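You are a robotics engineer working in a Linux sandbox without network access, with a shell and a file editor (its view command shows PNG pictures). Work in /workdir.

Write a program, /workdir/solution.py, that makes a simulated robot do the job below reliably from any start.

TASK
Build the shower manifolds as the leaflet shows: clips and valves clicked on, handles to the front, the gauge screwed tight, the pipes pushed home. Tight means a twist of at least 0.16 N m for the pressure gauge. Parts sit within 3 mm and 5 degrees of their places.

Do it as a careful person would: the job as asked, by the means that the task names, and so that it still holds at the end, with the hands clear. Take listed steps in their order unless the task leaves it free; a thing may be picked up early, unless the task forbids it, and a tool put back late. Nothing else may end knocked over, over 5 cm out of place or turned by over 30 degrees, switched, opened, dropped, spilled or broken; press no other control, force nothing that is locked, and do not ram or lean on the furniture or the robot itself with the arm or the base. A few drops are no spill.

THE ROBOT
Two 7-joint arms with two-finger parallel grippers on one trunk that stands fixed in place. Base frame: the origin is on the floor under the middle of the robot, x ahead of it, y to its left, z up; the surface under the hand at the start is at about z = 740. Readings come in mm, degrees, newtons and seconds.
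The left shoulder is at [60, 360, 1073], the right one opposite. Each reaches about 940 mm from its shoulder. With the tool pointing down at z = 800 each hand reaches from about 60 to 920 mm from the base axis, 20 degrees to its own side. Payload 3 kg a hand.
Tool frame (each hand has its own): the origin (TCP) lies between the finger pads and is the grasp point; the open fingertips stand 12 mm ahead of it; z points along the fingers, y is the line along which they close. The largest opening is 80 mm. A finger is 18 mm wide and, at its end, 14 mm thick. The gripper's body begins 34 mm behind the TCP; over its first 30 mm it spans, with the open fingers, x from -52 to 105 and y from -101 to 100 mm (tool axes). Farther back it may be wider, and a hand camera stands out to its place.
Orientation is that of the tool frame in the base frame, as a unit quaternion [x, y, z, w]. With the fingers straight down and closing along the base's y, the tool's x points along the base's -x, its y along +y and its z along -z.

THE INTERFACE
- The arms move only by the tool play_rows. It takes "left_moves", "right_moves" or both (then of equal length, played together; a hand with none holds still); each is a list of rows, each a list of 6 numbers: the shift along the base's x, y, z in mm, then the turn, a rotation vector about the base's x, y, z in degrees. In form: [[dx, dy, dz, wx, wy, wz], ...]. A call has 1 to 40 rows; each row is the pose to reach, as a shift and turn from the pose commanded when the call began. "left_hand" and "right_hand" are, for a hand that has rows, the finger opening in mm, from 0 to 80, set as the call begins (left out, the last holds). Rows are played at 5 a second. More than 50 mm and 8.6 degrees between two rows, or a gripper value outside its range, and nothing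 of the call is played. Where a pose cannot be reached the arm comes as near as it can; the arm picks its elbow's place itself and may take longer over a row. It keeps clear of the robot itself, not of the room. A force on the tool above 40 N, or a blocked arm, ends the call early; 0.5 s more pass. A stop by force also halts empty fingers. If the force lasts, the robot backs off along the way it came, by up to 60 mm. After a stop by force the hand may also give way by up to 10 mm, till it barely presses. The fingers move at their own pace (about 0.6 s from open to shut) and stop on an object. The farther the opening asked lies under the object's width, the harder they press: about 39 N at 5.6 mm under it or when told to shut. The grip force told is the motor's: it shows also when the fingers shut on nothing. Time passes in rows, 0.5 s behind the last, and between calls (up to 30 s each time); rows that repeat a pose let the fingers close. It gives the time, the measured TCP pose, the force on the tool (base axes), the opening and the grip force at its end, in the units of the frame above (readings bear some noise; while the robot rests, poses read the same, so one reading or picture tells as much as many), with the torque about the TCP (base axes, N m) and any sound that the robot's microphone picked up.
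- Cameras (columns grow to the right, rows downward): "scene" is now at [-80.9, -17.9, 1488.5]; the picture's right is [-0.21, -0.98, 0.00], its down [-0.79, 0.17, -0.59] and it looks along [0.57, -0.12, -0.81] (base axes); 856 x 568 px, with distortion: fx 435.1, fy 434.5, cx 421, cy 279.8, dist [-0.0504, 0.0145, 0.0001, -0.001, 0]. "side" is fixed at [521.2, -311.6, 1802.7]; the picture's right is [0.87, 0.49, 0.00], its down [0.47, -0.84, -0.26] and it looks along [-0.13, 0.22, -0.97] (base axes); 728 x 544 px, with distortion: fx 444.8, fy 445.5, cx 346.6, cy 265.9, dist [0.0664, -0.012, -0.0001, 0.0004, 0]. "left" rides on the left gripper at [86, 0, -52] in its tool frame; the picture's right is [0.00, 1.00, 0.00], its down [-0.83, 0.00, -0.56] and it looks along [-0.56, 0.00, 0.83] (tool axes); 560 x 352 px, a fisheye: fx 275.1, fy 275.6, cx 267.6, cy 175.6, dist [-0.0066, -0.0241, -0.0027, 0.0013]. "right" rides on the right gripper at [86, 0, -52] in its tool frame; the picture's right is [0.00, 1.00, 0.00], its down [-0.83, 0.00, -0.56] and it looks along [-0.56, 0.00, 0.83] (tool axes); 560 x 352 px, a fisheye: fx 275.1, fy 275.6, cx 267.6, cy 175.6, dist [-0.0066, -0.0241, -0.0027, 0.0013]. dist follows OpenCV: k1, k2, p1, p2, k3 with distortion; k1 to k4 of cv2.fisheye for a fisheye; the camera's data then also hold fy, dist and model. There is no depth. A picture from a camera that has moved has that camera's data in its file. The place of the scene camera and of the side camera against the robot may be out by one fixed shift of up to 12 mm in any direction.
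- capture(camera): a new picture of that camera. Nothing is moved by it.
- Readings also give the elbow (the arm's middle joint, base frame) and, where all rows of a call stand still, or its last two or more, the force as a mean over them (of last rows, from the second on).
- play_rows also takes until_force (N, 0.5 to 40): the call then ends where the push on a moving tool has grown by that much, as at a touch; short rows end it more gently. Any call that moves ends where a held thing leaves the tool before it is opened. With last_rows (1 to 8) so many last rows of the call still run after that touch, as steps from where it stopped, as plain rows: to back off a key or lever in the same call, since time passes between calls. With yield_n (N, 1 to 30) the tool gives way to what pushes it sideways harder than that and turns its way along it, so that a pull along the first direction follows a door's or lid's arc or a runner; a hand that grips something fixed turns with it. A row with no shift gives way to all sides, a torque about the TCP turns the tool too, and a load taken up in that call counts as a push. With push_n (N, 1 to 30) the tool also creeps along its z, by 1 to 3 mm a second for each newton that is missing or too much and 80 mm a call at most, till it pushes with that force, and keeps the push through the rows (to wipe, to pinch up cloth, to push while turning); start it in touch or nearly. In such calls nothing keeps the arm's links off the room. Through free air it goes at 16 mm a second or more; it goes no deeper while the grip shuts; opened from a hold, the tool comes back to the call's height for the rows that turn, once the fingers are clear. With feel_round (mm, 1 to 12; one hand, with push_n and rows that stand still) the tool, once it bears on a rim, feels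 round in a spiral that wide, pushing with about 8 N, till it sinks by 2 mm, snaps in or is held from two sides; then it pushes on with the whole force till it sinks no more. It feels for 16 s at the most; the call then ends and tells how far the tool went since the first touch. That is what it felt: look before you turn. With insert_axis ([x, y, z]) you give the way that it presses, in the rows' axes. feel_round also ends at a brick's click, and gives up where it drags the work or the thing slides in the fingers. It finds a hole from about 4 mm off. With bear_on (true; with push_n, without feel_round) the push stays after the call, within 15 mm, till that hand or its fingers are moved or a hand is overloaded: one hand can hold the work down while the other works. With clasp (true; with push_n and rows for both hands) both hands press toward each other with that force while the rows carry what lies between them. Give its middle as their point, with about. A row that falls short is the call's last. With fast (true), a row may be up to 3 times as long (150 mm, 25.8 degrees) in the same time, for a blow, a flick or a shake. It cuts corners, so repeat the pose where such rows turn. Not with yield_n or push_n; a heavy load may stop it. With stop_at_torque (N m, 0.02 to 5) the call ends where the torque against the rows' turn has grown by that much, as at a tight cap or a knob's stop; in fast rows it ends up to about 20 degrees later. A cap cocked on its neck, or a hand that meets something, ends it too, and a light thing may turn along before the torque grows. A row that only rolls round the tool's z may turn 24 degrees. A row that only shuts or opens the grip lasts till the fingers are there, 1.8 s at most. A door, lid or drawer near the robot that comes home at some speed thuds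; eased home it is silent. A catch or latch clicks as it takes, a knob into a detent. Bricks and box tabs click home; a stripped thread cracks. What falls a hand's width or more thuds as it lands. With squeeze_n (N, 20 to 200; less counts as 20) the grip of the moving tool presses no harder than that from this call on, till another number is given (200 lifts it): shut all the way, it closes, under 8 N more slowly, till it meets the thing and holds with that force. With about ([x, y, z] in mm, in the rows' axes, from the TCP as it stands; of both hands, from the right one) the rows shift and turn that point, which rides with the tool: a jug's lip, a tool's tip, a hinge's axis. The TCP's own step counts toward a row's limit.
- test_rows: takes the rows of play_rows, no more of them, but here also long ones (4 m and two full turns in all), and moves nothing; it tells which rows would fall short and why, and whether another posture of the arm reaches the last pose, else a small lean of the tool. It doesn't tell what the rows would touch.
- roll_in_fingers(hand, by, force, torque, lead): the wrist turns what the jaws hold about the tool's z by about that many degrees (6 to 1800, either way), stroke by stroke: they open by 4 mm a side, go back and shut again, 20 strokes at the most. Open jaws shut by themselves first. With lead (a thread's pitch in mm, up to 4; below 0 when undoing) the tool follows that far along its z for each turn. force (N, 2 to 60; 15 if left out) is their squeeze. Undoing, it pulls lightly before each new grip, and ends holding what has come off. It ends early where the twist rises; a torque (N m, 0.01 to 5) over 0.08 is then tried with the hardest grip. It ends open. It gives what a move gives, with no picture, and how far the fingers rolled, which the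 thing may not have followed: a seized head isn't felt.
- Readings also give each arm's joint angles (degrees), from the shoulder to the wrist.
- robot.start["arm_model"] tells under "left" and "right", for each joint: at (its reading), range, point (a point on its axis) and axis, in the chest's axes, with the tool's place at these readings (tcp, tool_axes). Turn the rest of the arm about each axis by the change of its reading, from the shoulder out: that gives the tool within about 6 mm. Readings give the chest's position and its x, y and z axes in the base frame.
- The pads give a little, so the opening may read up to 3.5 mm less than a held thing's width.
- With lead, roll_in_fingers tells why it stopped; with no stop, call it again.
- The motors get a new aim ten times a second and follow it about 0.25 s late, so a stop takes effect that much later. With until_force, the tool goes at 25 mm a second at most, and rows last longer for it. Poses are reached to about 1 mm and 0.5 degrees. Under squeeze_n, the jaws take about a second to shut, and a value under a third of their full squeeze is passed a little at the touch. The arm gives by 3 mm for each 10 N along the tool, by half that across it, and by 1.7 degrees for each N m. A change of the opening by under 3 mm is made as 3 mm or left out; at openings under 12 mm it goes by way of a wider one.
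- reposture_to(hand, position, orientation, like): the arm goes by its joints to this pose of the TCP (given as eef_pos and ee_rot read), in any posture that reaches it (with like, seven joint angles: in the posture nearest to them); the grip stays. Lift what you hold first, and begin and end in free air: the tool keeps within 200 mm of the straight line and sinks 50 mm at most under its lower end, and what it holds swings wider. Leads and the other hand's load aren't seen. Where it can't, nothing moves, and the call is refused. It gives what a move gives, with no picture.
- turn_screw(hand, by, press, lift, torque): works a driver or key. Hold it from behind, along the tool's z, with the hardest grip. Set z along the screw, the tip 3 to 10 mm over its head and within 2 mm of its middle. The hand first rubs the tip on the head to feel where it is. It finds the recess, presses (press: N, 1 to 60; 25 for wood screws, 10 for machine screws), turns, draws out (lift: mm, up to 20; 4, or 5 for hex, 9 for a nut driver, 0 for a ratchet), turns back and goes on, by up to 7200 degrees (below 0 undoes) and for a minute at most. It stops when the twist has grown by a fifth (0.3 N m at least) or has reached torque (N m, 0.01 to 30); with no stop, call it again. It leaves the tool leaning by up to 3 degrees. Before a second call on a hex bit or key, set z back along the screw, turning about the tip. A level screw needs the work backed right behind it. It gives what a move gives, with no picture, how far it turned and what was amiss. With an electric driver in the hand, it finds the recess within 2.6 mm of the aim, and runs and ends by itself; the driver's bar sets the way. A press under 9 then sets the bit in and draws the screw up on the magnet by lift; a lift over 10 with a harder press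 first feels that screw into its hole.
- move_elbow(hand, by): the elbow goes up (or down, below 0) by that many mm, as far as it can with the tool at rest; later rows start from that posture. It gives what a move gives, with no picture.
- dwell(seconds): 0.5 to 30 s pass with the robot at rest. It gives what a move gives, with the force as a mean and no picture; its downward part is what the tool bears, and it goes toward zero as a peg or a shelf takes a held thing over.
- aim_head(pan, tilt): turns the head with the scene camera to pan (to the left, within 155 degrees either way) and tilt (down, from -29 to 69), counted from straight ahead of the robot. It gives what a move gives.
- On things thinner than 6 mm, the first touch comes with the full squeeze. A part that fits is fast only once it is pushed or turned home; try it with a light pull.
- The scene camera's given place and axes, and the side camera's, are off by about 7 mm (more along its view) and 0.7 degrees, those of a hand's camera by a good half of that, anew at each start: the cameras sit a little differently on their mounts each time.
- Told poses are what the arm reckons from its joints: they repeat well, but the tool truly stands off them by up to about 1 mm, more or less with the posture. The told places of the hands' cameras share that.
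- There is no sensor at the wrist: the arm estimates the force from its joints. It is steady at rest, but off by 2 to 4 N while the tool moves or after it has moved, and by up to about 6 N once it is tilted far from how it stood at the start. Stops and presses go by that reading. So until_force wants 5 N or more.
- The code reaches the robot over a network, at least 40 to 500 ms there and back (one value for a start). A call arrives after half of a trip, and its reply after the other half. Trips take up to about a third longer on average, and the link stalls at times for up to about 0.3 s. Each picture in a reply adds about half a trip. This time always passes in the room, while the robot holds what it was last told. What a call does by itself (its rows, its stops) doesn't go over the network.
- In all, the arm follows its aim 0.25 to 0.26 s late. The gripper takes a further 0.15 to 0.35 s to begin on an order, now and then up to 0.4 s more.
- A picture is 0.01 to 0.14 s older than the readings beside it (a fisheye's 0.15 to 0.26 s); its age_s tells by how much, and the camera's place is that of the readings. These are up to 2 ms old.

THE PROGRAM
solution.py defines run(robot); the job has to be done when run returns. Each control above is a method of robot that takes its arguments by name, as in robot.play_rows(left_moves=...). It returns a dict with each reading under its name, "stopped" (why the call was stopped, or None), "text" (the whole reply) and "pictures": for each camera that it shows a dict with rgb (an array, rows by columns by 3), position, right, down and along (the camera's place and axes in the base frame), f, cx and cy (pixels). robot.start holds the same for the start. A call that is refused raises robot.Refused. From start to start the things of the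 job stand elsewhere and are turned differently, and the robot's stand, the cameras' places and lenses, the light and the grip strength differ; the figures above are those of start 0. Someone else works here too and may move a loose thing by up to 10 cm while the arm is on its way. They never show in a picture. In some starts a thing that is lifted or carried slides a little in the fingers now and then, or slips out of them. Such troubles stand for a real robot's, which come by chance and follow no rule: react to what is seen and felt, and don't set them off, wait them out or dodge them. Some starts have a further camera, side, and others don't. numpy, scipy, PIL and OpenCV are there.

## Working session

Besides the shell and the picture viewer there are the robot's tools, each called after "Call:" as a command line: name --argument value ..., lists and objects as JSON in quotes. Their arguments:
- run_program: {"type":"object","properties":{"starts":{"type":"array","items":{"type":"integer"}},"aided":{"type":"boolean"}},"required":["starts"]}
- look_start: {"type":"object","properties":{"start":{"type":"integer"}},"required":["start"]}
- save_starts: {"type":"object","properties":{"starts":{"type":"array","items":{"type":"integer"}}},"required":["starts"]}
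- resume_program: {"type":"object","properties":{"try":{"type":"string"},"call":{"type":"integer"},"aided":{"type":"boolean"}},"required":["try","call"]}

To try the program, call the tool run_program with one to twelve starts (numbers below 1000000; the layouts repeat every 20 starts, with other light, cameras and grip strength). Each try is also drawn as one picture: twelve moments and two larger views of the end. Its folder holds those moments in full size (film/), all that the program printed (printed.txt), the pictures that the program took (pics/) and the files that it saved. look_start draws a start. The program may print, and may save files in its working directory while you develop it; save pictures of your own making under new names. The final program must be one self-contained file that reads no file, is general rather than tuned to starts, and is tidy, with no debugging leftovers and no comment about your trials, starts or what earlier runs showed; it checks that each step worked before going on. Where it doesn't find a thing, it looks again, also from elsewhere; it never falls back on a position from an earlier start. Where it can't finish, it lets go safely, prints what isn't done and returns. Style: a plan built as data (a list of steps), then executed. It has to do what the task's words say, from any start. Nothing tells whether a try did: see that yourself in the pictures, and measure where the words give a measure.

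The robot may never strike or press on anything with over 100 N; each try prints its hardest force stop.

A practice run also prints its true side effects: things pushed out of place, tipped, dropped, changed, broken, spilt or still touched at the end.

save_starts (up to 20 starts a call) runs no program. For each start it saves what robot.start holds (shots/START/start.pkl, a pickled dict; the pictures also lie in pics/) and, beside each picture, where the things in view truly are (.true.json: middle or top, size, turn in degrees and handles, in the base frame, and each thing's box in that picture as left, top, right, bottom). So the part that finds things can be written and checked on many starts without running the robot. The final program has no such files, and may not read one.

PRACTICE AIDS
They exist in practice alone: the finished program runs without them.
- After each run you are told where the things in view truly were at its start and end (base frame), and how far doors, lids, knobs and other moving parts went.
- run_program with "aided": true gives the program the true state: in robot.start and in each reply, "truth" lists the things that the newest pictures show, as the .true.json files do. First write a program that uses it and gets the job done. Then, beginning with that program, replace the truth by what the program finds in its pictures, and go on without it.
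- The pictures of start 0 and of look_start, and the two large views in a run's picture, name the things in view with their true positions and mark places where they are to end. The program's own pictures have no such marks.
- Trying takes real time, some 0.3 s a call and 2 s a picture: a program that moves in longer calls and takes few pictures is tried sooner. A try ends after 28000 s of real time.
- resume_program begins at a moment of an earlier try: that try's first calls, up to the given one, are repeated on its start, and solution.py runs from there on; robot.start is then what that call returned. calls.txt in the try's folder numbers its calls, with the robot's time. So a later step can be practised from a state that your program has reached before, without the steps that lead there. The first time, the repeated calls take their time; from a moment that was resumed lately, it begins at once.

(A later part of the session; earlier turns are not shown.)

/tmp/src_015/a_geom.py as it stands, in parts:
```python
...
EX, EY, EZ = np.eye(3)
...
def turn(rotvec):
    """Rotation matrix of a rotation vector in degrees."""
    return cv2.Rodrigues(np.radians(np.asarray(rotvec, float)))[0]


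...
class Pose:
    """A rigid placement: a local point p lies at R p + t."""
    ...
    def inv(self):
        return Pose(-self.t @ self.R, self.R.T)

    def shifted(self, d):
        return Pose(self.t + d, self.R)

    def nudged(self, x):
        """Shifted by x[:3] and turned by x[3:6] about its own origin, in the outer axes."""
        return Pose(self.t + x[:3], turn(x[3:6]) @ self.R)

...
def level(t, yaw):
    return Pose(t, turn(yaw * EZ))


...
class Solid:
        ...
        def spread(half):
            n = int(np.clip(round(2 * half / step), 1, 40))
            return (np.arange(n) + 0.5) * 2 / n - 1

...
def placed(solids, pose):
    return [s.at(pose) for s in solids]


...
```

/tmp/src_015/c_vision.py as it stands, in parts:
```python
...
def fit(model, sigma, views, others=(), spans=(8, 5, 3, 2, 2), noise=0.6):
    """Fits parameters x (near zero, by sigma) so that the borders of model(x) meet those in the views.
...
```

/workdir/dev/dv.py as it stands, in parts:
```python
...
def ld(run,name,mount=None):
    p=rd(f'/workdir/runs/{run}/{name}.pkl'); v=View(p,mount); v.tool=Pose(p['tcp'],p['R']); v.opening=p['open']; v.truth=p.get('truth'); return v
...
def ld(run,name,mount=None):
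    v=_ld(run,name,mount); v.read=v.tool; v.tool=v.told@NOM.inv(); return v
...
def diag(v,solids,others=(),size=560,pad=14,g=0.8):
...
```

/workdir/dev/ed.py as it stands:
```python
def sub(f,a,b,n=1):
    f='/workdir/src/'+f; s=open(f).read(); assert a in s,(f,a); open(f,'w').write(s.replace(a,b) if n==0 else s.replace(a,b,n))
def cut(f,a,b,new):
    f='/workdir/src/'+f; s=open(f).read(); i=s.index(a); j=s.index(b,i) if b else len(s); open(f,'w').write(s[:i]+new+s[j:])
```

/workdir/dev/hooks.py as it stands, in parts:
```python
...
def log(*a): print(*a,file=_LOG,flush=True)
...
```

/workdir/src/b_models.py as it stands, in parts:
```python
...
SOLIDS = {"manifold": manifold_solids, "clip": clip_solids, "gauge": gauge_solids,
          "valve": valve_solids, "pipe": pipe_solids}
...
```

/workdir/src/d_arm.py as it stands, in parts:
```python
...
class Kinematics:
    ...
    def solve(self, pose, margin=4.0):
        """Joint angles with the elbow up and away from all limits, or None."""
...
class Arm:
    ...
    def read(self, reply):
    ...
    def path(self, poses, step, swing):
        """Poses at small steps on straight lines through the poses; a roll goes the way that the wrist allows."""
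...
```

```bash
cd /workdir && cat src/c_vision.py && sed -n 1,175p src/e_find.py
```

```text
# ---------------------------------------------------------------- pictures

class View:
    """A picture with its camera's pose (x right, y down, z along)."""

    def __init__(self, picture, mount=None):
        self.picture = picture
        self.rgb = np.asarray(picture["rgb"], np.float32)
        self.fisheye = picture.get("model") == "fisheye"
        self.focal = vec(picture["f"], picture.get("fy", picture["f"]))
        self.centre = vec(picture["cx"], picture["cy"])
        self.k = np.concatenate([np.asarray(picture.get("dist", []), float), np.zeros(5)])
        axes = np.array([picture["right"], picture["down"], picture["along"]], float).T
        self.told = Pose(picture["position"], Rotation.from_matrix(axes).as_matrix())
        self.pose = self.told if mount is None else self.told @ mount
        self.tool, self.blockers, self.maps = None, [], {}

    def _bend(self, s):
        k = self.k
        if self.fisheye:
            return 1 + s * (k[0] + s * (k[1] + s * (k[2] + s * k[3])))
        return 1 + s * (k[0] + s * (k[1] + s * k[4]))

    def project(self, points, pose=None):
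        c = (pose or self.pose).inv()(points)
        r = np.hypot(c[..., 0], c[..., 1]) + 1e-9
        a = np.minimum(np.arctan2(r, c[..., 2]), 1.35 if self.fisheye else 1.0)
        a = a if self.fisheye else np.tan(a)
        return self.centre + self.focal * c[..., :2] * (a * self._bend(a * a) / r)[..., None]

    def rays(self, pixels):
        q = (np.asarray(pixels, float) - self.centre) / self.focal
        r = np.linalg.norm(q, axis=-1) + 1e-9
        a = r
        for _ in range(8):
            a = r / self._bend(np.minimum(a * a, 2.0))
        a = a if self.fisheye else np.arctan(a)
        return np.concatenate([q * (np.sin(a) / r)[..., None], np.cos(a)[..., None]], -1) @ self.pose.R.T

    def inside(self, pixels, margin=4):
        size = vec(self.rgb.shape[1], self.rgb.shape[0])
        ok = ((pixels > margin) & (pixels < size - 1 - margin)).all(-1)
        if self.fisheye:
            ok &= np.linalg.norm((pixels - self.centre) / self.focal, axis=-1) < 0.93
        return ok

    def sample(self, pixels, image=None):
        image = self.rgb if image is None else image
        flat = np.asarray(pixels, np.float32).reshape(-1, 2)
        grid = np.resize(flat, (len(flat) // 1000 + 1, 1000, 2))
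        out = cv2.remap(image, grid, None, cv2.INTER_LINEAR, borderMode=cv2.BORDER_REPLICATE)
        return out.reshape((-1,) + image.shape[2:])[:len(flat)].reshape(pixels.shape[:-1] + image.shape[2:])


def likeness(colour, rgb):
    """Grows by about one from the usual surroundings to a thing of this colour."""
    r, g, b = rgb[..., 0], rgb[..., 1], rgb[..., 2]
    if colour == "red":
        return np.clip(((r - g - np.maximum(g - b, 0)) / (r + g + 12) - 0.12) / 0.2, 0, 1)
    if colour == "blue":
        return np.clip((b - r) / (b + r + 12), -0.05, 0.32) / 0.16
    if colour == "copper":
        return (r - g) / (r + g + 12) / 0.13
    if colour == "brass":
        return (r + g - 2 * b) / (r + g + 2 * b + 24) / 0.25
    if colour in ("white", "grey"):
        return np.log(b + 10) / 0.4
    return -np.log(r + g + b + 30) / 0.45


def shade(rgb):
    """Brightness and warmth, in units of what tells a pale face from its surroundings."""
    return np.log(rgb + 15) @ np.float32([[1.33, 5], [1.33, 0], [1.33, -5]])


def contrast(inner, inside, outside):
    """How clearly pairs of samples show borders of these colours, from 0 to 1. A pale face may be lighter or darker."""
    step = np.zeros(inside.shape[:-1])
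    for colour in set(inner):
        a, b = inside[inner == colour], outside[inner == colour]
        if colour == "pale":
            step[inner == colour] = np.linalg.norm(shade(a) - shade(b), axis=-1)
        else:
            step[inner == colour] = likeness(colour, a) - likeness(colour, b)
    return np.clip(step, 0, 1)


RANK = {"hole": 9, "red": 8, "blue": 8, "black": 7, "pale": 6, "white": 6, "copper": 5, "grey": 3, "brass": 2}
# Points on borders: the solid, the place on it and in the room, the pixel, the outward normal, the colour inside.
Borders = namedtuple("Borders", "index u points pixels normal inner")


def outline(view, solids, others, pose, step=3.5):
    """The borders of the solids' colours and pale faces that show to a camera at the pose."""
    parts = []
    for i, s in enumerate(solids):
        if s.colour in RANK:
            u, tangent = s.edges(pose.t, step * np.linalg.norm(s.pose.t - pose.t) / view.focal[0])
            parts.append((np.full(len(u), i), u, s.pose(u * s.half), tangent))
    index, u, points, tangent = (np.concatenate(column) for column in zip(*parts))
    pixels = view.project(points, pose)
    along = view.project(points + 0.2 * tangent, pose) - pixels
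    normal = unit(along)[:, ::-1] * vec(1, -1)
    offsets = vec(-2.2, -0.25, 0.25, 2.2)
    rays = view.rays(pixels[:, None] + offsets[:, None] * normal[:, None]) @ view.pose.R @ pose.R.T
    everything = solids + others
    depth, hit = (a.reshape(-1, 4) for a in cast(everything, pose.t, rays.reshape(-1, 3)))
    colours = np.array([s.colour for s in everything] + [""])[hit]
    rank = np.array([RANK.get(s.colour, 0.0) for s in everything] + [0.0])[hit]
    for i in np.unique(hit[colours == "pale"]):
        faces = everything[i].normals(pose.t + rays[hit == i] * depth[hit == i][:, None])
        rank[hit == i] += (faces @ vec(0.05, 0.11, 0.5)).round(3)
    same = (colours[:, :-1] == colours[:, 1:]) & (rank[:, :-1] == rank[:, 1:])
    flip = rank[:, 2] > rank[:, 1]
    normal[flip] *= -1
    inner = np.where(flip, colours[:, 2], colours[:, 1])
    distance = np.linalg.norm(points - pose.t, axis=1)
    keep = view.inside(pixels) & ~same[:, 1] & (colours != "unseen").all(1)
    keep &= np.where(inner == "pale", np.where(flip, same[:, 2], same[:, 0]), same[:, 0] & same[:, 2])
    keep &= ((hit[:, 1] == index) | (hit[:, 2] == index)) & (depth[:, 1:3].min(1) > distance - 4)
    keep &= ~((hit >= len(solids)) & (depth < distance[:, None] - 4)).any(1)
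    inner = np.where((inner == "white") & (colours == "grey").any(1), "pale", inner)
    return Borders(*(column[keep] for column in (index, u, points, pixels, normal, inner)))


def find_borders(view, pixels, normal, inner, span):
    """How far along each normal the border truly lies, and how clearly it shows."""
    t = np.arange(-span - 2.5, span + 2.51, 0.5)
    line = pixels[:, None] + t[:, None] * normal[:, None]
    side = normal[:, None, ::-1] * vec(1, -1)
    profile = (view.sample(line - side) + view.sample(line) + view.sample(line + side)) / 3
    step = contrast(inner, profile[:, 2:-8], profile[:, 8:-2])
    slope = np.linalg.norm(profile[:, 4:-6] - profile[:, 6:-4], axis=2)
    best = np.argmax(step * np.sqrt(slope) * np.exp(-0.5 * (t[5:-5] / span) ** 2), 1)
    rows = np.arange(len(pixels))
    window = profile[rows[:, None], best[:, None] + np.arange(11)]
    change = window[:, :3].mean(1) - window[:, -3:].mean(1)
    fall = np.maximum(((window[:, :-1] - window[:, 1:]) * unit(change)[:, None]).sum(2), 0)
    fall = np.maximum(fall - 0.3 * fall.max(1, keepdims=True), 0)
    offset = t[5:-5][best] + fall @ (np.arange(10) * 0.5 - 2.25) / (fall.sum(1) + 1e-6)
    return offset, np.clip(step[rows, best] * 2 - 0.3, 0, 1) * np.clip(np.linalg.norm(change, axis=1) / 25, 0, 1)


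def fit(model, sigma, views, others=(), spans=(8, 5, 3, 2, 2), noise=0.6):
    """Fits parameters x (near zero, by sigma) so that the borders of model(x) meet those in the views.

    model(x) gives for each view the camera's pose and the solids. Returns x, the share of the
    borders that were met, their number and the uncertainty of x.
    """
    sigma = np.asarray(sigma, float)
    free = np.flatnonzero(sigma > 0)
    x, share, count, spread = np.zeros(len(sigma)), 0.0, 0, sigma.copy()
    for span in spans:
        marks = []
        for view, (pose, solids) in zip(views, model(x)):
            index, u, points, pixels, normal, inner = outline(view, solids, list(others) + view.blockers, pose)
            offset, weight = find_borders(view, pixels, normal, inner, span) if len(u) else (u[:, 0], u[:, 0])
            slack = np.maximum(1.1, 0.55 * view.focal[0] / np.linalg.norm(points - pose.t, axis=1))
            marks.append((index, u, pixels + offset[:, None] * normal, normal, weight, slack))
        weight, slack = (np.concatenate([mark[k] for mark in marks]) for k in (4, 5))
        if len(weight) < 8:
            return x, 0.0, 0, sigma

        def misses(y):
            out = []
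            for view, (pose, solids), (index, u, target, normal, *_) in zip(views, model(y), marks):
                axes = np.array([s.pose.R * s.half for s in solids])[index]
                points = np.einsum("nij,nj->ni", axes, u) + np.array([s.pose.t for s in solids])[index]
                out.append(((view.project(points, pose) - target) * normal).sum(1))
            return np.concatenate(out)

        first = misses(x)
        J = np.stack([(misses(x + 0.02 * np.eye(len(x))[k]) - first) / 0.02 for k in free], 1)
        dx, r = np.zeros(len(free)), first
        for scale in np.geomspace(span, max(0.6, span / 5), 6):
            w = weight / (1 + (r / scale) ** 2) ** 2 / (3 * noise ** 2)
            H = J.T @ (J * w[:, None]) + np.diag(sigma[free] ** -2)
            dx = -np.linalg.solve(H, J.T @ (w * first) + x[free] / sigma[free] ** 2)
            r = first + J @ dx
        x[free] += dx
        spread[free] = np.sqrt(np.diag(np.linalg.inv(H)))
        share, count = float(np.mean((np.abs(r) < slack) & (weight > 0.25))), len(r)
    return x, share, count, spread


# ---------------------------------------------------------------- finding things

class Part:
    def __init__(self, kind, colour, pose, score=0.0):
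        self.kind, self.colour, self.pose, self.score = kind, colour, pose, score
        self.shape = SOLIDS[kind](colour)
        self.sort, self.step, self.confirmed, self.examined = (kind, colour), None, False, False

    @property
    def solids(self):
        return placed(self.shape, self.pose)

    @property
    def points(self):
        return self.pose(POINTS[self.kind])

    @property
    def middle(self):
        return self.pose(MIDDLE[self.kind])

    @property
    def lying(self):
        return abs(self.pose.R[2, 2]) < 0.7

    def __str__(self):
        return f"{self.colour} {self.kind}" if self.kind in ("manifold", "valve", "pipe") else self.kind


MIDDLE = {"manifold": (0, 0, 12), "clip": (0, 0, 18), "gauge": (0, 0, 30), "valve": (0, 0, 32), "pipe": (0, 0, 45)}


def ring(radius, z, n=8):
    return [(radius * np.cos(a), radius * np.sin(a), z) for a in np.arange(n) * 2 * np.pi / n]


# Points of a part that show its colour, and points next to them that do not.
PROBES = {
    "manifold": ([(x, 0, 14) for x in (-152, -138, -124)] + [(x, y, 22) for x in (-27.5, 27.5) for y in (-7, 7)],
                 [(x, 0, 22) for x in (-170, -100, -70, 0, 60)]),
    "dial": (ring(16, 45.8), ring(26, 45.8)),
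    "case": (ring(19, 32), [(0, 0, 3)] + ring(34, 36, 4)),
    "standing valve": (ring(10.3, 63.8, 12) + [(x, 0, z) for x in (-20, -24) for z in (47, 42, 36)], ring(17, 63.8)),
    "lying valve": ([p for z in (4, 15, 49, 60) for p in ring(8, z, 4)] + [(-23, 0, z) for z in (20, 26, 32, 38, 44)],
                    [(5, 0, 32), (0, 0, 32), (0, 0, -10), (0, 0, 74)]),
    "pipe": ([(0, 0, z) for z in range(4, 90, 9)], ring(14, 84, 4)),
}


def lattice(xs, ys, zs):
    return [(x, y, z) for x in xs for y in ys for z in zs]


# A clip has no colour to tell it by: points on the edges of its upper faces, in two sets with the direction across them.
LEGS, SIDES = (-25.9, -21.2, 21.2, 25.9), (-7.3, 7.3)
EDGE_PROBES = {
    "standing clip": ((lattice((-20, -10, 0, 10, 20), SIDES, [29.7]), EY), (lattice((-25.3, 25.3), (-3, 3), [29.7]), EX)),
    "lying clip": ((lattice((-16, -5, 5, 16), [7.3], (23.8, 29.7)), EZ), (lattice(LEGS, [7.3], (5, 12, 19)), EX)),
    "upturned clip": ((lattice((-12, 0, 12), SIDES, [23.8]), EY), (lattice(LEGS, (-3, 3), [0.3]), EX)),
    "clip on end": ((lattice([-25.9], SIDES, (5, 15, 25)), EY), (lattice([-25.9], (-3, 3), (0.3, 29.7)), EZ)),
}


def rest(kind, rotation):
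    """The part turned by the rotation vector, its lowest point at height 0 and its middle over the origin."""
    R = turn(rotation[0]) @ turn(rotation[1]) if len(rotation) == 2 else turn(rotation)
    depth = max(-s.pose.t[2] + (np.hypot(*s.pose.R[2, :2]) * s.half[0] + abs(s.pose.R[2, 2]) * s.half[2] if s.round
                                else np.abs(s.pose.R[2]) @ s.half) for s in placed(SOLIDS[kind]("red"), Pose(R=R)))
    middle = R @ MIDDLE[kind]
    return Pose((-middle[0], -middle[1], depth), R)


# The ways a part can rest: its pose, the turn about the vertical after which it looks the same, its probes.
RESTS = {
    "manifold": [(rest("manifold", (a, 0, 0)), 360, "manifold") for a in (0, 90, -90)],
    "clip": [(rest("clip", w), period, probes)
             for w, period, probes in (((0, 0, 0), 180, "standing clip"), ((90, 0, 0), 360, "lying clip"),
                                       ((180, 0, 0), 180, "upturned clip"), ((0, 90, 0), 360, "clip on end"))],
    "gauge": [(rest("gauge", (a, 0, 0)), period, probes)
              for a, period, probes in ((0, 0, "dial"), (180, 0, "case"), (90, 360, "case"), (61, 360, "dial"))],
    "valve": [(rest("valve", (0, 0, 0)), 360, "standing valve"),
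              (rest("valve", ((90, 0, 0), (0, 0, 18))), 360, "lying valve")],
    "pipe": [(rest("pipe", (0, 0, 0)), 0, "pipe"), (rest("pipe", (90, 0, 0)), 180, "pipe")],
}


def covered(view, solids):
    """The pixels that show these solids, or nothing of use."""
    height, width, _ = view.rgb.shape
    grid = np.stack(np.meshgrid(np.arange(0, width, 2), np.arange(0, height, 2)), -1) + 0.5
    hit = cast(solids, view.pose.t, view.rays(grid).reshape(-1, 3))[1].reshape(grid.shape[:2]) >= 0
    return np.kron(ndimage.binary_dilation(hit) | ~view.inside(grid, 1), np.ones((2, 2), bool))[:height, :width]


def colour_map(view, colour):
    """How much each pixel looks like the colour, from 0 to 1; NaN where the hand hides the room."""
    if colour not in view.maps:
        rgb = cv2.GaussianBlur(view.rgb, (0, 0), 0.7)
        r, g, b = rgb[..., 0], rgb[..., 1], rgb[..., 2]
        if colour in ("white", "black"):
            light = likeness(colour, rgb)
            out = np.clip(1.6 * cv2.morphologyEx(light, cv2.MORPH_TOPHAT, np.ones((61, 61))) - 0.4, 0, 1)
            out *= np.clip((rgb.min(2) / (rgb.max(2) + 1) - 0.58) / 0.14, 0, 1)
        elif colour == "blue":
            out = np.clip(likeness(colour, rgb) - 0.8, 0, 1)
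        elif colour == "cloth":
            out = np.clip(((r - g) / (r + g + 12) - 0.18) / 0.06, 0, 1)
        else:
            out = likeness(colour, rgb)
        if "hidden" not in view.maps:
            view.maps["hidden"] = covered(view, view.blockers)
        view.maps[colour] = np.where(view.maps["hidden"], np.nan, out).astype(np.float32)
    return view.maps[colour]


class Grid:
    """A patch of the room, seen from above in level slices, with the known solids left out."""

    def __init__(self, views, centre, half, cell=2.0, known=()):
        self.views, self.cell, self.slices, self.slopes = views, cell, {}, {}
        self.masks = [np.where(covered(view, [*known, *view.blockers]), np.nan, 0).astype(np.float32) for view in views]
        axes = [c + np.arange(-h, h, cell) for c, h in zip(centre, half)]
        self.xy = np.stack(np.meshgrid(*axes, indexing="ij"), -1)

    def level_cut(self, images, z):
        points = np.dstack([self.xy, np.full(self.xy.shape[:2], z)])
        return [view.sample(view.project(points), image) for view, image in zip(self.views, images)]

    def seen(self, feature, z):
        """How much a feature shows at this height in each view: a colour, or an edge across a heading."""
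        if isinstance(feature, str):
            return np.array(self.level_cut([colour_map(v, feature) + m for v, m in zip(self.views, self.masks)], z))
        if z not in self.slopes:
            cuts = self.level_cut([shade(v.rgb) + m[..., None] for v, m in zip(self.views, self.masks)], z)
            self.slopes[z] = [np.array([cv2.Sobel(cut, -1, j, 1 - j) / 4 for cut in cuts]) for j in (0, 1)]
        (gx, gy), c, s = self.slopes[z], float(np.cos(np.radians(feature))), float(np.sin(np.radians(feature)))
        across, along = c * gx + s * gy, c * gy - s * gx
        return np.clip(np.hypot(across[..., 0], across[..., 1]) - np.hypot(along[..., 0], along[..., 1]), 0, 1)

    def agreed(self, feature, z):
        """The feature at this height as far as the views agree on it."""
        key = (feature, round(z / 3))
        if key not in self.slices:
            seen = self.seen(feature, 3.0 * key[1])
            count = (~np.isnan(seen)).sum(0)
            mean = np.nansum(seen, 0) / np.maximum(count, 1)
            least = np.nan_to_num(np.fmin.reduce(seen, 0))
            self.slices[key] = ((mean + least) / 2 * np.where(count < min(2, len(seen)), 0.8, 1)).astype(np.float32)
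        return self.slices[key]

    def match(self, feature, points):
        """For each place of the origin, the mean of the feature at the points."""
        total = np.zeros(self.xy.shape[:2], np.float32)
        n, m = total.shape
        for x, y, z in points:
            i, j = round(x / self.cell), round(y / self.cell)
            if abs(i) < n and abs(j) < m:
                total[max(0, -i):n - max(0, i), max(0, -j):m - max(0, j)] += \
                    self.agreed(feature, z)[max(0, i):n + min(0, i), max(0, j):m + min(0, j)]
        return total / len(points)

    def probe(self, probes, colour, pose):
        """For each place of the origin, how well the probes tell of a part at this pose."""
        if probes in EDGE_PROBES:
            a, b = (self.match(round(heading(pose.R @ across) / 18) % 10 * 18, pose(points))
                    for points, across in EDGE_PROBES[probes])
            return np.sqrt(a * b)
        shown, (on, off) = "white" if probes == "dial" else colour, PROBES[probes]
        return self.match(shown, pose(on)) - 0.6 * self.match(shown, pose(off))


def guesses(grid, kind, colour, floors, limit):
    """Likely poses of such parts, the best first. floors: for each height, where in the grid they may rest on it."""
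    found = []
    for resting, period, probes in RESTS[kind]:
        best = np.zeros(grid.xy.shape[:2], np.float32)
```

```bash
cd /workdir && cat > /tmp/t8.py <<'EOF'
exec(open('/workdir/dev/dv.py').read())
run='017_start25'
for n in (74,75,76,77,78,79,81,84,87,90,91,94):
    v=ld(run,f'p{n:03d}')
    ts=[t for t in v.truth if 'pipe' in t['name']] if isinstance(v.truth,list) else [t for t in v.truth['things'] if 'pipe' in t['name']]
    t=min(ts,key=lambda t:np.linalg.norm(np.array(t['centre'])-v.tool.t))
    if n==74: print(t)
    print(n,v.tool.t,v.tool.inv()(t['centre']),t['tilt'],t['yaw'],t['size'],[ (q['centre'],q['yaw']) for q in (v.truth if isinstance(v.truth,list) else v.truth['things']) if 'valve' in q['name'] and np.linalg.norm((np.array(q['centre'])-t['centre'])[:2])<20])
EOF
python3 /tmp/t8.py; sed -n 175,301p src/e_find.py
```

```text
{'name': 'red pipe tail', 'centre': [634.0, -309.0, 797.0], 'size': [15.0, 15.0, 90.0], 'yaw': -90.0, 'tilt': 0, 'foot_top_z': [752.0, 842.0]}
74 [ 632.71 -309.8   868.39] [-1.35  0.21 71.4 ] 0 -90.0 [15.0, 15.0, 90.0] []
75 [604.02  45.85 941.47] [ 0.22 -2.16 42.47] 0 -90.0 [15.0, 15.0, 90.0] [([598.0, 44.0, 821.0], -89.0)]
76 [607.27  47.87 949.94] [ 0.08 -1.96 42.95] 1 -90.0 [15.0, 15.0, 90.0] [([598.0, 44.0, 821.0], -89.0)]
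77 [607.31  48.32 949.15] [-0.72 -1.88 41.16] 0 -89.0 [15.0, 15.0, 90.0] [([598.0, 44.0, 821.0], -91.0)]
78 [606.46  47.9  948.26] [-0.72 -1.55 39.27] 2 -88.0 [15.0, 15.0, 90.0] [([598.0, 44.0, 821.0], -92.0)]
79 [556.23 238.05 868.02] [-1.35 -2.81 40.05] 2 -89.0 [15.0, 15.0, 90.0] []
81 [603.49  46.06 942.04] [-3.01 -0.37 34.06] 0 -89.0 [15.0, 15.0, 90.0] [([598.0, 44.0, 821.0], -94.0)]
84 [603.54  -9.15 942.03] [-2.37 -1.78 33.04] 0 -120.0 [15.0, 15.0, 90.0] [([598.0, -11.0, 821.0], -89.0)]
87 [493.75  45.8  941.1 ] [-0.9  -2.69 32.1 ] 0 -90.0 [15.0, 15.0, 90.0] [([487.0, 44.0, 821.0], -90.0)]
90 [493.52  -8.63 941.55] [-0.71 -1.85 40.55] 1 -90.0 [15.0, 15.0, 90.0] [([487.0, -11.0, 821.0], -91.0)]
91 [496.02  -8.46 947.66] [-0.9  -2.04 40.64] 1 -90.0 [15.0, 15.0, 90.0] [([487.0, -11.0, 821.0], -91.0)]
94 [493.8  -63.97 942.01] [-0.13 -2.38 33.01] 0 -90.0 [15.0, 15.0, 90.0] [([487.0, -67.0, 821.0], -89.0)]
        best = np.zeros(grid.xy.shape[:2], np.float32)
        choice, poses = np.zeros(best.shape, int), []
        for z, where in floors:
            for yaw in np.arange(0, period or 1, 3 if kind == "manifold" else 9):
                poses.append(level((0, 0, z), yaw) @ resting)
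                score = where * grid.probe(probes, colour, poses[-1])
                choice[score > best] = len(poses) - 1
                best = np.maximum(best, score)
        peaks = np.argwhere((best > 0.33) & (best == ndimage.maximum_filter(best, 9)))
        last = []
        for i, j in sorted(peaks.tolist(), key=lambda p: -best[p[0], p[1]]):
            if len(last) < limit and all(np.hypot(i - a, j - b) > 5 for a, b in last):
                last.append((i, j))
                found.append((best[i, j], poses[choice[i, j]].shifted(vec(*grid.xy[i, j], 0))))
    return sorted(found, key=lambda f: -f[0])


def refine(part, views, others, shift=4.0, lift=2.0, lean=1.0, spin=6.0, reach=7):
    """The part's pose that best meets the views, and the share of its borders that show there; reach is in pixels."""
    centre = Pose(part.middle)
    local = centre.inv() @ part.pose

    def moved(x):
        return centre.nudged(x) @ local @ level((0, 0, 0), x[6])

    def model(x):
        solids = placed(part.shape, moved(x))
        return [(v.pose, solids) for v in views]

    near, found = [s for s in others if s.distance(centre.t) < 220], []
    sigma = (shift, shift, lift, lean, lean, spin, 5.0 if part.kind == "valve" and part.lying else 0)
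    for spans in ((reach, reach / 2 + 1, 3, 2), (3, 3, 2, 2))[:1 + (part.kind == "clip")]:
        x, share, count, _ = fit(model, sigma, views, near, spans)
        found.append((moved(x), share * min(1.0, count / 40)))
    return max(found, key=lambda pair: pair[1])


def is_gone(part, views, others):
    """Whether the views have a clear sight of the part's place and do not show it there."""
    if sum(len(outline(v, part.solids, others + v.blockers, v.pose).u) for v in views) < 50:
        return False
    return refine(part, views, others)[1] < 0.4


def find_handle(valve, views, others):
    """The valve's pose, turned about its axis if the views show its handle clearly better elsewhere."""
    points = surface_points(valve.shape[-1:], 4.0)
    body = valve.solids[:3] + [s for s in others if s.colour == valve.colour and s.distance(valve.middle) < 220]

    def shown(yaw):
        total, handle = 0.0 if yaw else 10.0, (valve.pose @ level((0, 0, 0), yaw))(points)
        for view in views:
            rays = unit(handle - view.pose.t)
            clear = cast(body, view.pose.t, rays)[1] < 0
            clear &= cast(near, view.pose.t, rays)[0] > np.linalg.norm(handle - view.pose.t, axis=1)
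            if clear.any():
                total += np.nansum(view.sample(view.project(handle[clear]), colour_map(view, valve.colour)) - 0.45)
        return total

    near = [s for s in others if s.colour != "hand" and s.distance(valve.middle) < 120]
    return valve.pose @ level((0, 0, 0), max(range(0, 360, 10), key=shown))


def locate(part, views, others, **freedom):
    """Like refine, but a valve's handle is looked for all round it."""
    pose, share = refine(part, views, others, **freedom)
    if part.kind == "valve":
        turned = Part(part.kind, part.colour, pose)
        turned.pose = find_handle(turned, views, others)
        if turned.pose.gap(pose)[1] > 1:
            return max((pose, share), refine(turned, views, others, **freedom), key=lambda pair: pair[1])
    return pose, share


def tell_ends(valve, views, others):
    """The valve's pose, turned end for end if the views show its waist nearer to the other end."""
    centre = Pose(valve.middle)
    local = centre.inv() @ valve.pose

    def model(x):
        solids = placed(valve_solids(valve.colour, 32 + x[6]), centre.nudged(x) @ local)
        return [(v.pose, solids) for v in views]

    x = fit(model, (1.5, 1.5, 1, 1, 1, 1.5, 1.5), views, others, (4, 3, 2, 2))[0]
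    log("  waist", round(x[6], 2))  #DEV
    return centre.nudged(x) @ local @ (END_FOR_END if x[6] > 0 else Pose())


def settle(part, views, others):
    """Fits a part that rests on something: level if that meets the views, else leaning."""
    part.pose, share = locate(part, views, others, lift=0.6, lean=0.5)
    if share < 0.85:
        leaning, better = refine(part, views, others, lift=3.0, lean=6.0)
        if better > share + 0.06:
            part.pose, share = leaning, better - 0.03
    return share


def detect(views, centre, half, wanted, bench, least):
    """The parts of the wanted sorts, {(kind, colour): number}, that the views show in a patch of the room."""
    others = bench.solids()
    grid = Grid(views, centre, half, known=others)
    heights = bench.floor(np.dstack([grid.xy, grid.xy[..., 0]])).round(1)
    floors = [(z, ndimage.maximum_filter(heights == z, 15)) for z in np.unique(heights)]
    rails = [(bench.table + TRAY_HEIGHT + RAIL, 1.0)]
    candidates = [(match, Part(kind, colour, pose)) for (kind, colour), number in wanted.items() for match, pose
                  in guesses(grid, kind, colour, floors + rails * (kind == "manifold"), number + 2)[:2 * number + 4]]
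    found = []
    for needed in (0.75, (0.75 + least) / 2, least):
        def fits_in(part):
            taken = [s for p in found for s in p.solids] + [s for s in others if s.colour in RANK]
            return (sum(p.sort == part.sort for p in found) < wanted[part.sort] and clearance(part.points, taken) > -3
                    and clearance(np.array([s.pose.t for s in part.solids]), taken) > 0)

        for match, part in sorted(candidates, key=lambda c: -c[0]):
            if part not in found and fits_in(part):
                part.score = settle(part, views, others + [s for p in found for s in p.solids])
                part.match = match  #DEV
                if part.score > 0.85 and match > 0.55 and fits_in(part):
                    found.append(part)
        for _, part in sorted(candidates, key=lambda c: -c[1].score - 0.3 * c[0]):
            if part not in found and part.score > needed and fits_in(part):
                found.append(part)
        candidates = [c for c in candidates if c[1].score > 0.25]
    return found
```

```bash
cd /workdir && cat > dev/tslide.py <<'EOF'
import re,glob,sys
import numpy as np
for f in sorted(glob.glob('/workdir/runs/0*/log.txt')):
    pic=step=None; g=None
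    for l in open(f):
        if ' picture p' in l: pic=re.search(r'p\d{3}',l).group()
        if l.startswith('##'): step=l[3:].strip()
        if l.startswith('  grip'): g=l.strip()
        if l.startswith('  loose') or l.startswith('  slid'):
            v=[float(x) for x in re.findall(r'-?\d+\.?\d*',l)]
            if len(v)==7 and (np.linalg.norm(v[1:4])>2.8 or np.linalg.norm(v[4:])>4): print(f.split('/')[-2],step,pic,'|',re.sub(' +',' ',g),'|',re.sub(' +',' ',l.strip()))
        if 'SLIP' in l: print(f.split('/')[-2],step,'SLIP')
EOF
python3 dev/tslide.py | cut -c1-190
```

```text
014_start24 cold left clip p039 | grip 0.09 [ 0.4 -0. 0.5] [ 0. -0. -0.] | loose 0.35 [-17.3 -0.1 31.1] [ 0. -2.4 -0.1]
014_start24 cold left clip p040 | grip 0.3 [-0.2 -0.1 0.1] [ 0. -0. 0.] | loose 0.3 [-5.8 0.1 0.8] [ -0. -10.6 -0. ]
014_start24 cold left clip p048 | grip 0.14 [ 0.2 -0. 0.1] [ 0. -0.1 -0. ] | loose 0.36 [-19.6 -0.1 32. ] [ 0. -3.1 -0.1]
014_start24 cold left clip p049 | grip 0.3 [-0.1 -0.1 0.1] [0.1 0. 0. ] | loose 0.49 [-35.3 -0.1 -26.6] [ 0. -50.6 0.1]
014_start35 cold left clip p031 | grip 0.25 [-0.2 -0.1 0.1] [ 0. -0. 0.1] | loose 0.48 [15.7 0. -9.3] [ 0. 34. -0.]
015_start24 red valve 2 p049 | grip 0.44 [-0.4 0.3 -0.5] [-0. 0.1 -0.2] | loose 0.58 [-4.9 0.6 1.4] [-0. -0.2 -0.1]
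015_start24 red valve 2 p051 | grip 0.73 [-1.1 -0.7 3.1] [ 0.1 -0.2 2.7] | loose 0.75 [-1.3 -0.8 3.5] [0.2 0.1 2.4]
015_start24 blue valve 1 p061 | grip 0.21 [ 0.2 -0. 0. ] [ 0. 0. -1.] | loose 0.89 [-1.5 -0.2 16.1] [ 0.1 -1.8 -0.5]
015_start24 blue valve 1 p063 | grip 0.12 [-0. -0. 0.] [ 0. -0. 0.1] | loose 0.93 [ -0.1 -0.1 -19.9] [ 0.1 -2.2 0.4]
015_start27 hot manifold p021 | grip 0.46 [0.3 0. 1.8] [ 0. -1. 0.2] | loose 0.67 [-0.4 0.1 6. ] [ 0. -0.5 -0.1]
015_start27 cold right clip p038 | grip 0.75 [ 0.4 -0.4 -0.4] [-0. 2.5 -0.4] | loose 0.9 [ 0.9 -0.4 1.1] [ 0. 5.9 -0.5]
015_start27 hot right clip p045 | grip 0.55 [-0.2 -0. -0.5] [-0. -0.2 -0.4] | loose 0.85 [ 6.6 -0. -6.4] [-0. 10.3 0.3]
015_start27 red valve 2 p056 | grip 0.4 [-0.8 -0. -1. ] [-4.7 -0.2 -0. ] | loose 0.86 [-10. -0.2 4.7] [-0. 22.4 0.1]
015_start27 red valve 2 p060 | grip 0.57 [-0.7 -0. -0.4] [-1.8 0.2 -0. ] | loose 0.81 [-7.7 0. 3.9] [-0. 22.5 -0. ]
015_start27 red valve 2 p062 | grip 0.47 [ 0.1 -0. 0.1] [0. 0. 0.] | loose 0.51 [ 1.8 -0. -0.3] [-0. -9.7 -0. ]
015_start27 red valve 2 p067 | grip 0.52 [-0.1 -0. -0.2] [-0. 0.1 -0. ] | loose 0.75 [-5.4 -0.2 2.4] [-0. 28. 0.1]
015_start27 red valve 2 p069 | grip 0.74 [ 0.1 -0. 0.1] [0. 0. 0.] | loose 0.78 [ 2.3 0. -1. ] [-0. -7.3 -0.1]
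015_start27 red valve 2 p071 | grip 0.42 [-0.6 0. -0.7] [ 0.5 0.1 -0.1] | loose 0.83 [-14.4 -0.1 6.7] [-0. 32.2 0. ]
015_start27 red valve 2 p073 | grip 0.66 [ 0. 0. -0.2] [ 0. -0. -0.] | loose 0.72 [ 4.7 0. -2.5] [-0. -8.7 -0. ]
015_start27 red valve 2 p075 | grip 0.43 [-0.3 0. -0.4] [ 0.2 0.2 -0.1] | loose 0.82 [-10.3 -0.2 5.2] [-0. 21.7 0.1]
015_start27 red valve 2 p077 | grip 0.65 [0.3 0. 0.3] [-0. 0. -0.] | loose 0.73 [-0.7 0. 0.4] [ 0. 12.1 -0. ]
015_start32 hot right clip p038 | grip 0.58 [0.1 0.1 0.2] [-0. 0.3 1.7] | loose 0.87 [ 6.2 0.1 -5.2] [ 0.1 10. 0.9]
015_start32 red valve 2 p049 | grip 0.88 [ 0.4 -0. 0.2] [-0. 0.2 4.4] | loose 0.84 [ 0.8 -0.1 0.8] [0.1 1.5 4.6]
015_start35 hot right clip p038 | grip 0.71 [0. 0.3 0.2] [-0. 1.2 0.3] | loose 0.92 [0.6 0.4 1.9] [0. 5.1 0.4]
015_start35 blue valve 3 p064 | grip 0.51 [-0.6 0.1 -0.6] [-1.5 -0. 0. ] | loose 0.8 [-10. -0.1 4.3] [-0. 23.6 0.1]
015_start35 blue valve 3 p066 | grip 0.62 [-0.1 -0. 0.1] [-0. -0. 0.] | loose 0.72 [-4.9 -0.1 2.6] [-0. 12.3 0. ]
015_start35 blue valve 3 p072 | grip 0.75 [-0.2 -0. 0. ] [ 0.1 0.3 -0.2] | loose 0.76 [-4.8 -0.1 2.5] [ 0. 21.8 0. ]
017_start23 blue valve 3 p060 | grip 0.87 [ 1. -0. -0.2] [ 0. 3.7 -0.1] | loose 0.83 [ 1.4 -0.1 -0.4] [-0. 4. -0.1]
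017_start25 cold right clip p035 | grip 0.99 [ 0.6 -0.1 0.7] [-0. 3.7 -0.3] | loose 0.99 [ 0.7 -0.1 0.8] [-0. 4.2 -0.4]
017_start25 hot right clip p042 | grip 0.95 [ 0.2 -0. 0.1] [-0.1 3.5 0.3] | loose 0.96 [ 0.3 -0. 0.1] [-0.1 4. 0.2]
017_start25 red pipe 1 p075 | grip 0.43 [ 0.8 -0.1 -0. ] [ 0. 0.3 -0. ] | loose 0.96 [4.2 0.1 8. ] [-0. 0.1 0. ]
017_start25 red pipe 1 p079 | grip 0.85 [-2.7 -0.7 0.8] [ 0.2 -1.4 -0.1] | loose 0.95 [-4.1 -0.9 1. ] [ 0.3 -2.1 -0.1]
017_start25 blue pipe 2 p090 | grip 0.48 [ 0.8 -0.2 -0. ] [ 0.1 0.2 -0. ] | loose 0.88 [ 1.3 -0.2 6.1] [ 0.1 -1.2 0.1]
017_start28 hot manifold SLIP
017_start28 cold manifold p028 | grip 0.35 [-0. -0. 0.2] [-0. -0.1 -0.1] | loose 0.79 [-0.3 0. 8. ] [-0. 0. -0.1]
017_start28 red pipe 1 p082 | grip 0.88 [0.6 0. 0. ] [-0. 0. 0.] | loose 0.89 [ 2.7 0.2 -1. ] [-0.1 -0.1 0. ]
017_start47 cold left clip p027 | grip 0.72 [0.2 0. 1.1] [ 1.1 0.4 -0. ] | loose 0.77 [-0.1 0. -0.8] [-0. 5.7 0. ]
017_start47 cold right clip p037 | grip 0.79 [ 0. 0.5 -0.2] [0. 0.6 0.5] | loose 0.91 [0.5 0.5 1.5] [0. 4.4 0.5]
017_start47 cold right clip p041 | grip 1.0 [ 0.8 -0.1 -0.4] [ 0. 3.7 -0.4] | loose 0.99 [ 0.9 -0.1 -0.3] [ 0.1 4.1 -0.3]
017_start47 hot right clip p044 | grip 0.78 [ 0.6 0. -0.9] [-0. 0.3 0. ] | loose 0.81 [-3.7 -0. -7. ] [ 0. -15.7 0.1]
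017_start47 blue valve 3 p075 | grip 0.56 [0.2 0.1 0.3] [-0. 0. -0.1] | loose 0.77 [ 4.5 -0. 1.3] [ 0. -19.6 0. ]
017_start47 blue valve 3 p076 | grip 0.56 [0.2 0.1 0.3] [-0. 0. -0.1] | slid 0.84 [-6. 2.3 -1. ] [-1.7 19.5 0.1]
017_start47 red pipe 1 p080 | grip 0.84 [ 1. -0.1 0.2] [ 0.1 0.1 -0. ] | loose 0.85 [ 3.2 -0.2 -0.5] [0.1 0.5 0. ]
```

```bash
cd /workdir && sed -n 40,70p dev/dv.py | cut -c1-200; cat > dev/tbloom.py <<'EOF'
exec(open('/workdir/dev/dv.py').read())
import re
def cases(kind):
    for f in sorted(glob.glob('/workdir/runs/01[57]*/log.txt')):
        run=f.split('/')[-2]; pic=step=None; hold=None; n=0
        for l in open(f):
            if ' picture p' in l: pic=re.search(r'p\d{3}',l).group()
            if l.startswith('##'): step=l[3:].strip(); hold=None
            if l.startswith('  way'): direct=l.strip().endswith('None') and 'ASIDE' not in l
            if l.startswith('  pick') and kind in l:
                v=[float(x) for x in re.findall(r'-?\d+\.?\d*',l.split('hold')[1])]; hold=Pose(v[:3],turn(v[3:6])); col='red' if 'red' in l else 'blue'
            if l.startswith('  grip') and hold is not None and direct:
                yield run,pic,col,hold; hold=None
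if __name__=='__main__':
  for kind in ('pipe','valve'):
    out=[]
    for run,pic,col,hold in cases(kind):
        v=ld(run,pic); shape=SOLIDS[kind](col); start=hold.inv(); row=[]
        if run=='017_start25' and pic in('p075','p090'): start=start.shifted(8*EZ)
        for bloom in (0,1.0):
          for play in (0.6,4.0):
            grip=lambda x: Pose().nudged(x[:6])@start@level((0,0,0),x[6])
            sigma=(play,.2,play,.15,play*.8,.4,4.0*(kind=='valve'))
            x,share,count,sp=fit(lambda x:[(v.pose,placed(shape,v.tool@grip(x)))],sigma,[v],[],(6,4,3,2),bloom=bloom)
            row+=[x[0],x[2],x[4],share]
        out.append(row); 
        if len(sys.argv)>1: print(run,pic,col,np.array(row))
    out=np.array(out); out=out[out[:,3]>.7]; print(kind,len(out)); print(out.mean(0).reshape(-1,4)); print(out.std(0).reshape(-1,4))
EOF
cat > /tmp/p3.py <<'EOF'
import sys; sys.path.insert(0,'/workdir/dev')
from ed import *
sub('c_vision.py','spans=(8, 5, 3, 2, 2), noise=0.6):','spans=(8, 5, 3, 2, 2), noise=0.6, bloom=0.0):')
sub('c_vision.py','''        dx, r = np.zeros(len(free)), first
        for scale in np.geomspace(span, max(0.6, span / 5), 6):
            w = weight / (1 + (r / scale) ** 2) ** 2 / (3 * noise ** 2)
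            H = J.T @ (J * w[:, None]) + np.diag(sigma[free] ** -2)
            dx = -np.linalg.solve(H, J.T @ (w * first) + x[free] / sigma[free] ** 2)
            r = first + J @ dx
        x[free] += dx
        spread[free] = np.sqrt(np.diag(np.linalg.inv(H)))
''','''        J, firmness = np.column_stack([J, np.ones(len(J))]), np.append(sigma[free], bloom + 1e-3) ** -2
        r = first
        for scale in np.geomspace(span, max(0.6, span / 5), 6):
            w = weight / (1 + (r / scale) ** 2) ** 2 / (3 * noise ** 2)
            H = J.T @ (J * w[:, None]) + np.diag(firmness)
            dx = -np.linalg.solve(H, J.T @ (w * first) + np.append(x[free], 0) * firmness)
            r = first + J @ dx
        x[free] += dx[:-1]
        spread[free] = np.sqrt(np.diag(np.linalg.inv(H)))[:-1]
''')
EOF
python3 /tmp/p3.py; python3 dev/tbloom.py 1 | grep -v "^015\|start23\|start47"
```

```text
    g=globals()
    if '_thaw' not in g:
        src=open('/workdir/dev/hooks.py').read(); i=src.index('def _thaw'); j=src.index('def checkpoint')
        exec(src[i:j],g); z=open('/workdir/src/z_plan.py').read(); exec(z[:z.index('def run(')],g)
    return _thaw(pickle.loads(zlib.decompress(open(f'/workdir/runs/{run}/ck_{n}.bin','rb').read()))[2],{},None)
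def diag(v,solids,others=(),size=560,pad=14,g=0.8):
    idx,u,_,px,n,inner=outline(v,solids,list(others)+v.blockers,v.pose)
    im=(255*(v.rgb/255)**g).astype(np.uint8)
    if len(px)<2: return cv2.resize(im,(size,size*352//560))
    off,w=find_borders(v,px,n,inner,2)
    x0,y0=np.maximum(px.min(0)-pad,0).astype(int); x1,y1=(px.max(0)+pad).astype(int)
    im=im[y0:y1,x0:x1]; s=min(size/im.shape[0],size/im.shape[1])
    im=cv2.resize(im,None,fx=s,fy=s,interpolation=cv2.INTER_CUBIC)
    P=lambda q:tuple((((q-[x0,y0])+0.5)*s*16-8).astype(int))
    for q,nn,o,ww in zip(px,n,off,w):
        c=(255,0,0) if ww<=0.25 else (0,255,0) if abs(o)<1.1 else (255,200,0)
        cv2.circle(im,P(q),28,c,-1,cv2.LINE_AA,4); cv2.line(im,P(q),P(q+o*nn),c,1,cv2.LINE_AA,4)
    return np.ascontiguousarray(im[::-1,::-1])
017_start25 p075 red [1.42 1.44 0.16 0.71 3.72 0.26 0.44 0.71 0.96 1.61 0.04 0.72 1.66 1.42 0.83 0.72]
017_start25 p081 red [ 0.7   0.52 -0.04  0.81  1.78 -0.07 -0.26  0.79  0.35  0.69 -0.09  0.82  0.13  0.82 -0.18  0.82]
017_start25 p084 red [ 0.43  0.44  0.03  0.77  0.95  0.23  0.11  0.76  0.22  0.52  0.03  0.78 -0.07  0.69  0.27  0.79]
017_start25 p087 blue [ 0.28 -0.19  0.1   0.78  1.   -0.5   0.15  0.77 -0.01 -0.08  0.07  0.79  0.13 -0.13  0.25  0.79]
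017_start25 p090 blue [ 0.45 -0.23  0.26  0.63  1.74 -0.92  0.63  0.65  0.04 -0.1   0.13  0.69  1.11 -0.59  0.66  0.69]
017_start25 p094 blue [ 0.67  0.09  0.15  0.78  2.05 -0.51  0.03  0.78  0.18  0.27  0.06  0.8   3.   -0.81  0.86  0.71]
017_start28 p082 red [ 0.55  0.04  0.04  0.76  2.82 -0.98 -0.1   0.74  0.17  0.29  0.06  0.75  0.44  0.18  0.27  0.74]
017_start28 p087 red [ 0.56  0.01  0.03  0.78  2.88 -1.11 -0.32  0.76  0.13  0.2   0.    0.79  0.85 -0.12  0.07  0.79]
017_start28 p090 blue [ 0.63  0.55 -0.    0.75  3.29 -0.54  1.02  0.76  0.36  0.74 -0.08  0.76  0.86  0.51 -0.27  0.75]
017_start28 p093 blue [ 0.25 -0.2   0.01  0.77  1.07 -0.62 -0.44  0.79 -0.07 -0.06 -0.05  0.79 -0.5   0.14 -0.08  0.78]
017_start28 p096 blue [ 0.52  0.17  0.01  0.78  1.91 -0.5  -0.56  0.79  0.17  0.37 -0.08  0.8   1.64 -0.3  -0.03  0.74]
pipe 32
[[ 0.52  0.15  0.    0.79]
 [ 1.94 -0.52 -0.25  0.79]
 [ 0.15  0.32 -0.02  0.8 ]
 [ 0.57  0.15  0.11  0.79]]
[[0.24 0.4  0.12 0.05]
 [0.74 0.44 0.63 0.05]
 [0.23 0.4  0.12 0.05]
 [0.96 0.55 0.45 0.06]]
017_start25 p048 red [ 0.29 -0.35  0.08  0.87  0.74 -0.68 -0.16  0.89 -0.05 -0.11 -0.01  0.86  0.11 -0.21 -0.09  0.86]
017_start25 p054 red [ 0.85 -0.01  0.2   0.71  1.36 -0.35  0.01  0.72  0.8   0.04  0.2   0.71  2.15 -0.92 -0.12  0.71]
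017_start25 p057 blue [0.11 0.13 0.03 0.92 0.1  0.14 0.02 0.92 0.13 0.11 0.03 0.94 0.15 0.1  0.   0.94]
017_start25 p063 blue [ 0.03 -0.4   0.02  0.87  0.19 -0.51 -0.03  0.86 -0.1  -0.31  0.02  0.87  0.07 -0.44  0.    0.86]
017_start28 p055 red [ 0.32  0.4   0.01  0.83  0.61  0.25 -0.19  0.85  0.18  0.41 -0.07  0.82  0.07  0.62 -0.25  0.81]
017_start28 p061 red [ 0.92  0.12  0.17  0.81  1.46 -0.21 -0.    0.84  0.63  0.33  0.21  0.77  1.2  -0.03  0.06  0.82]
017_start28 p064 blue [-0.47  0.19 -0.06  0.92 -0.74  0.36  0.07  0.93 -0.24  0.   -0.    0.93 -0.47  0.16  0.08  0.93]
017_start28 p070 blue [ 0.64  0.29 -0.04  0.83  1.12  0.06 -0.43  0.85  0.5   0.41 -0.1   0.84  0.98  0.17 -0.46  0.85]
valve 25
[[ 0.19 -0.35  0.06  0.85]
 [ 0.66 -0.69 -0.16  0.85]
 [ 0.08 -0.26  0.03  0.84]
 [ 0.58 -0.63 -0.15  0.84]]
[[0.36 0.5  0.12 0.06]
 [0.56 0.68 0.32 0.06]
 [0.36 0.46 0.12 0.06]
 [0.67 0.7  0.31 0.06]]
```

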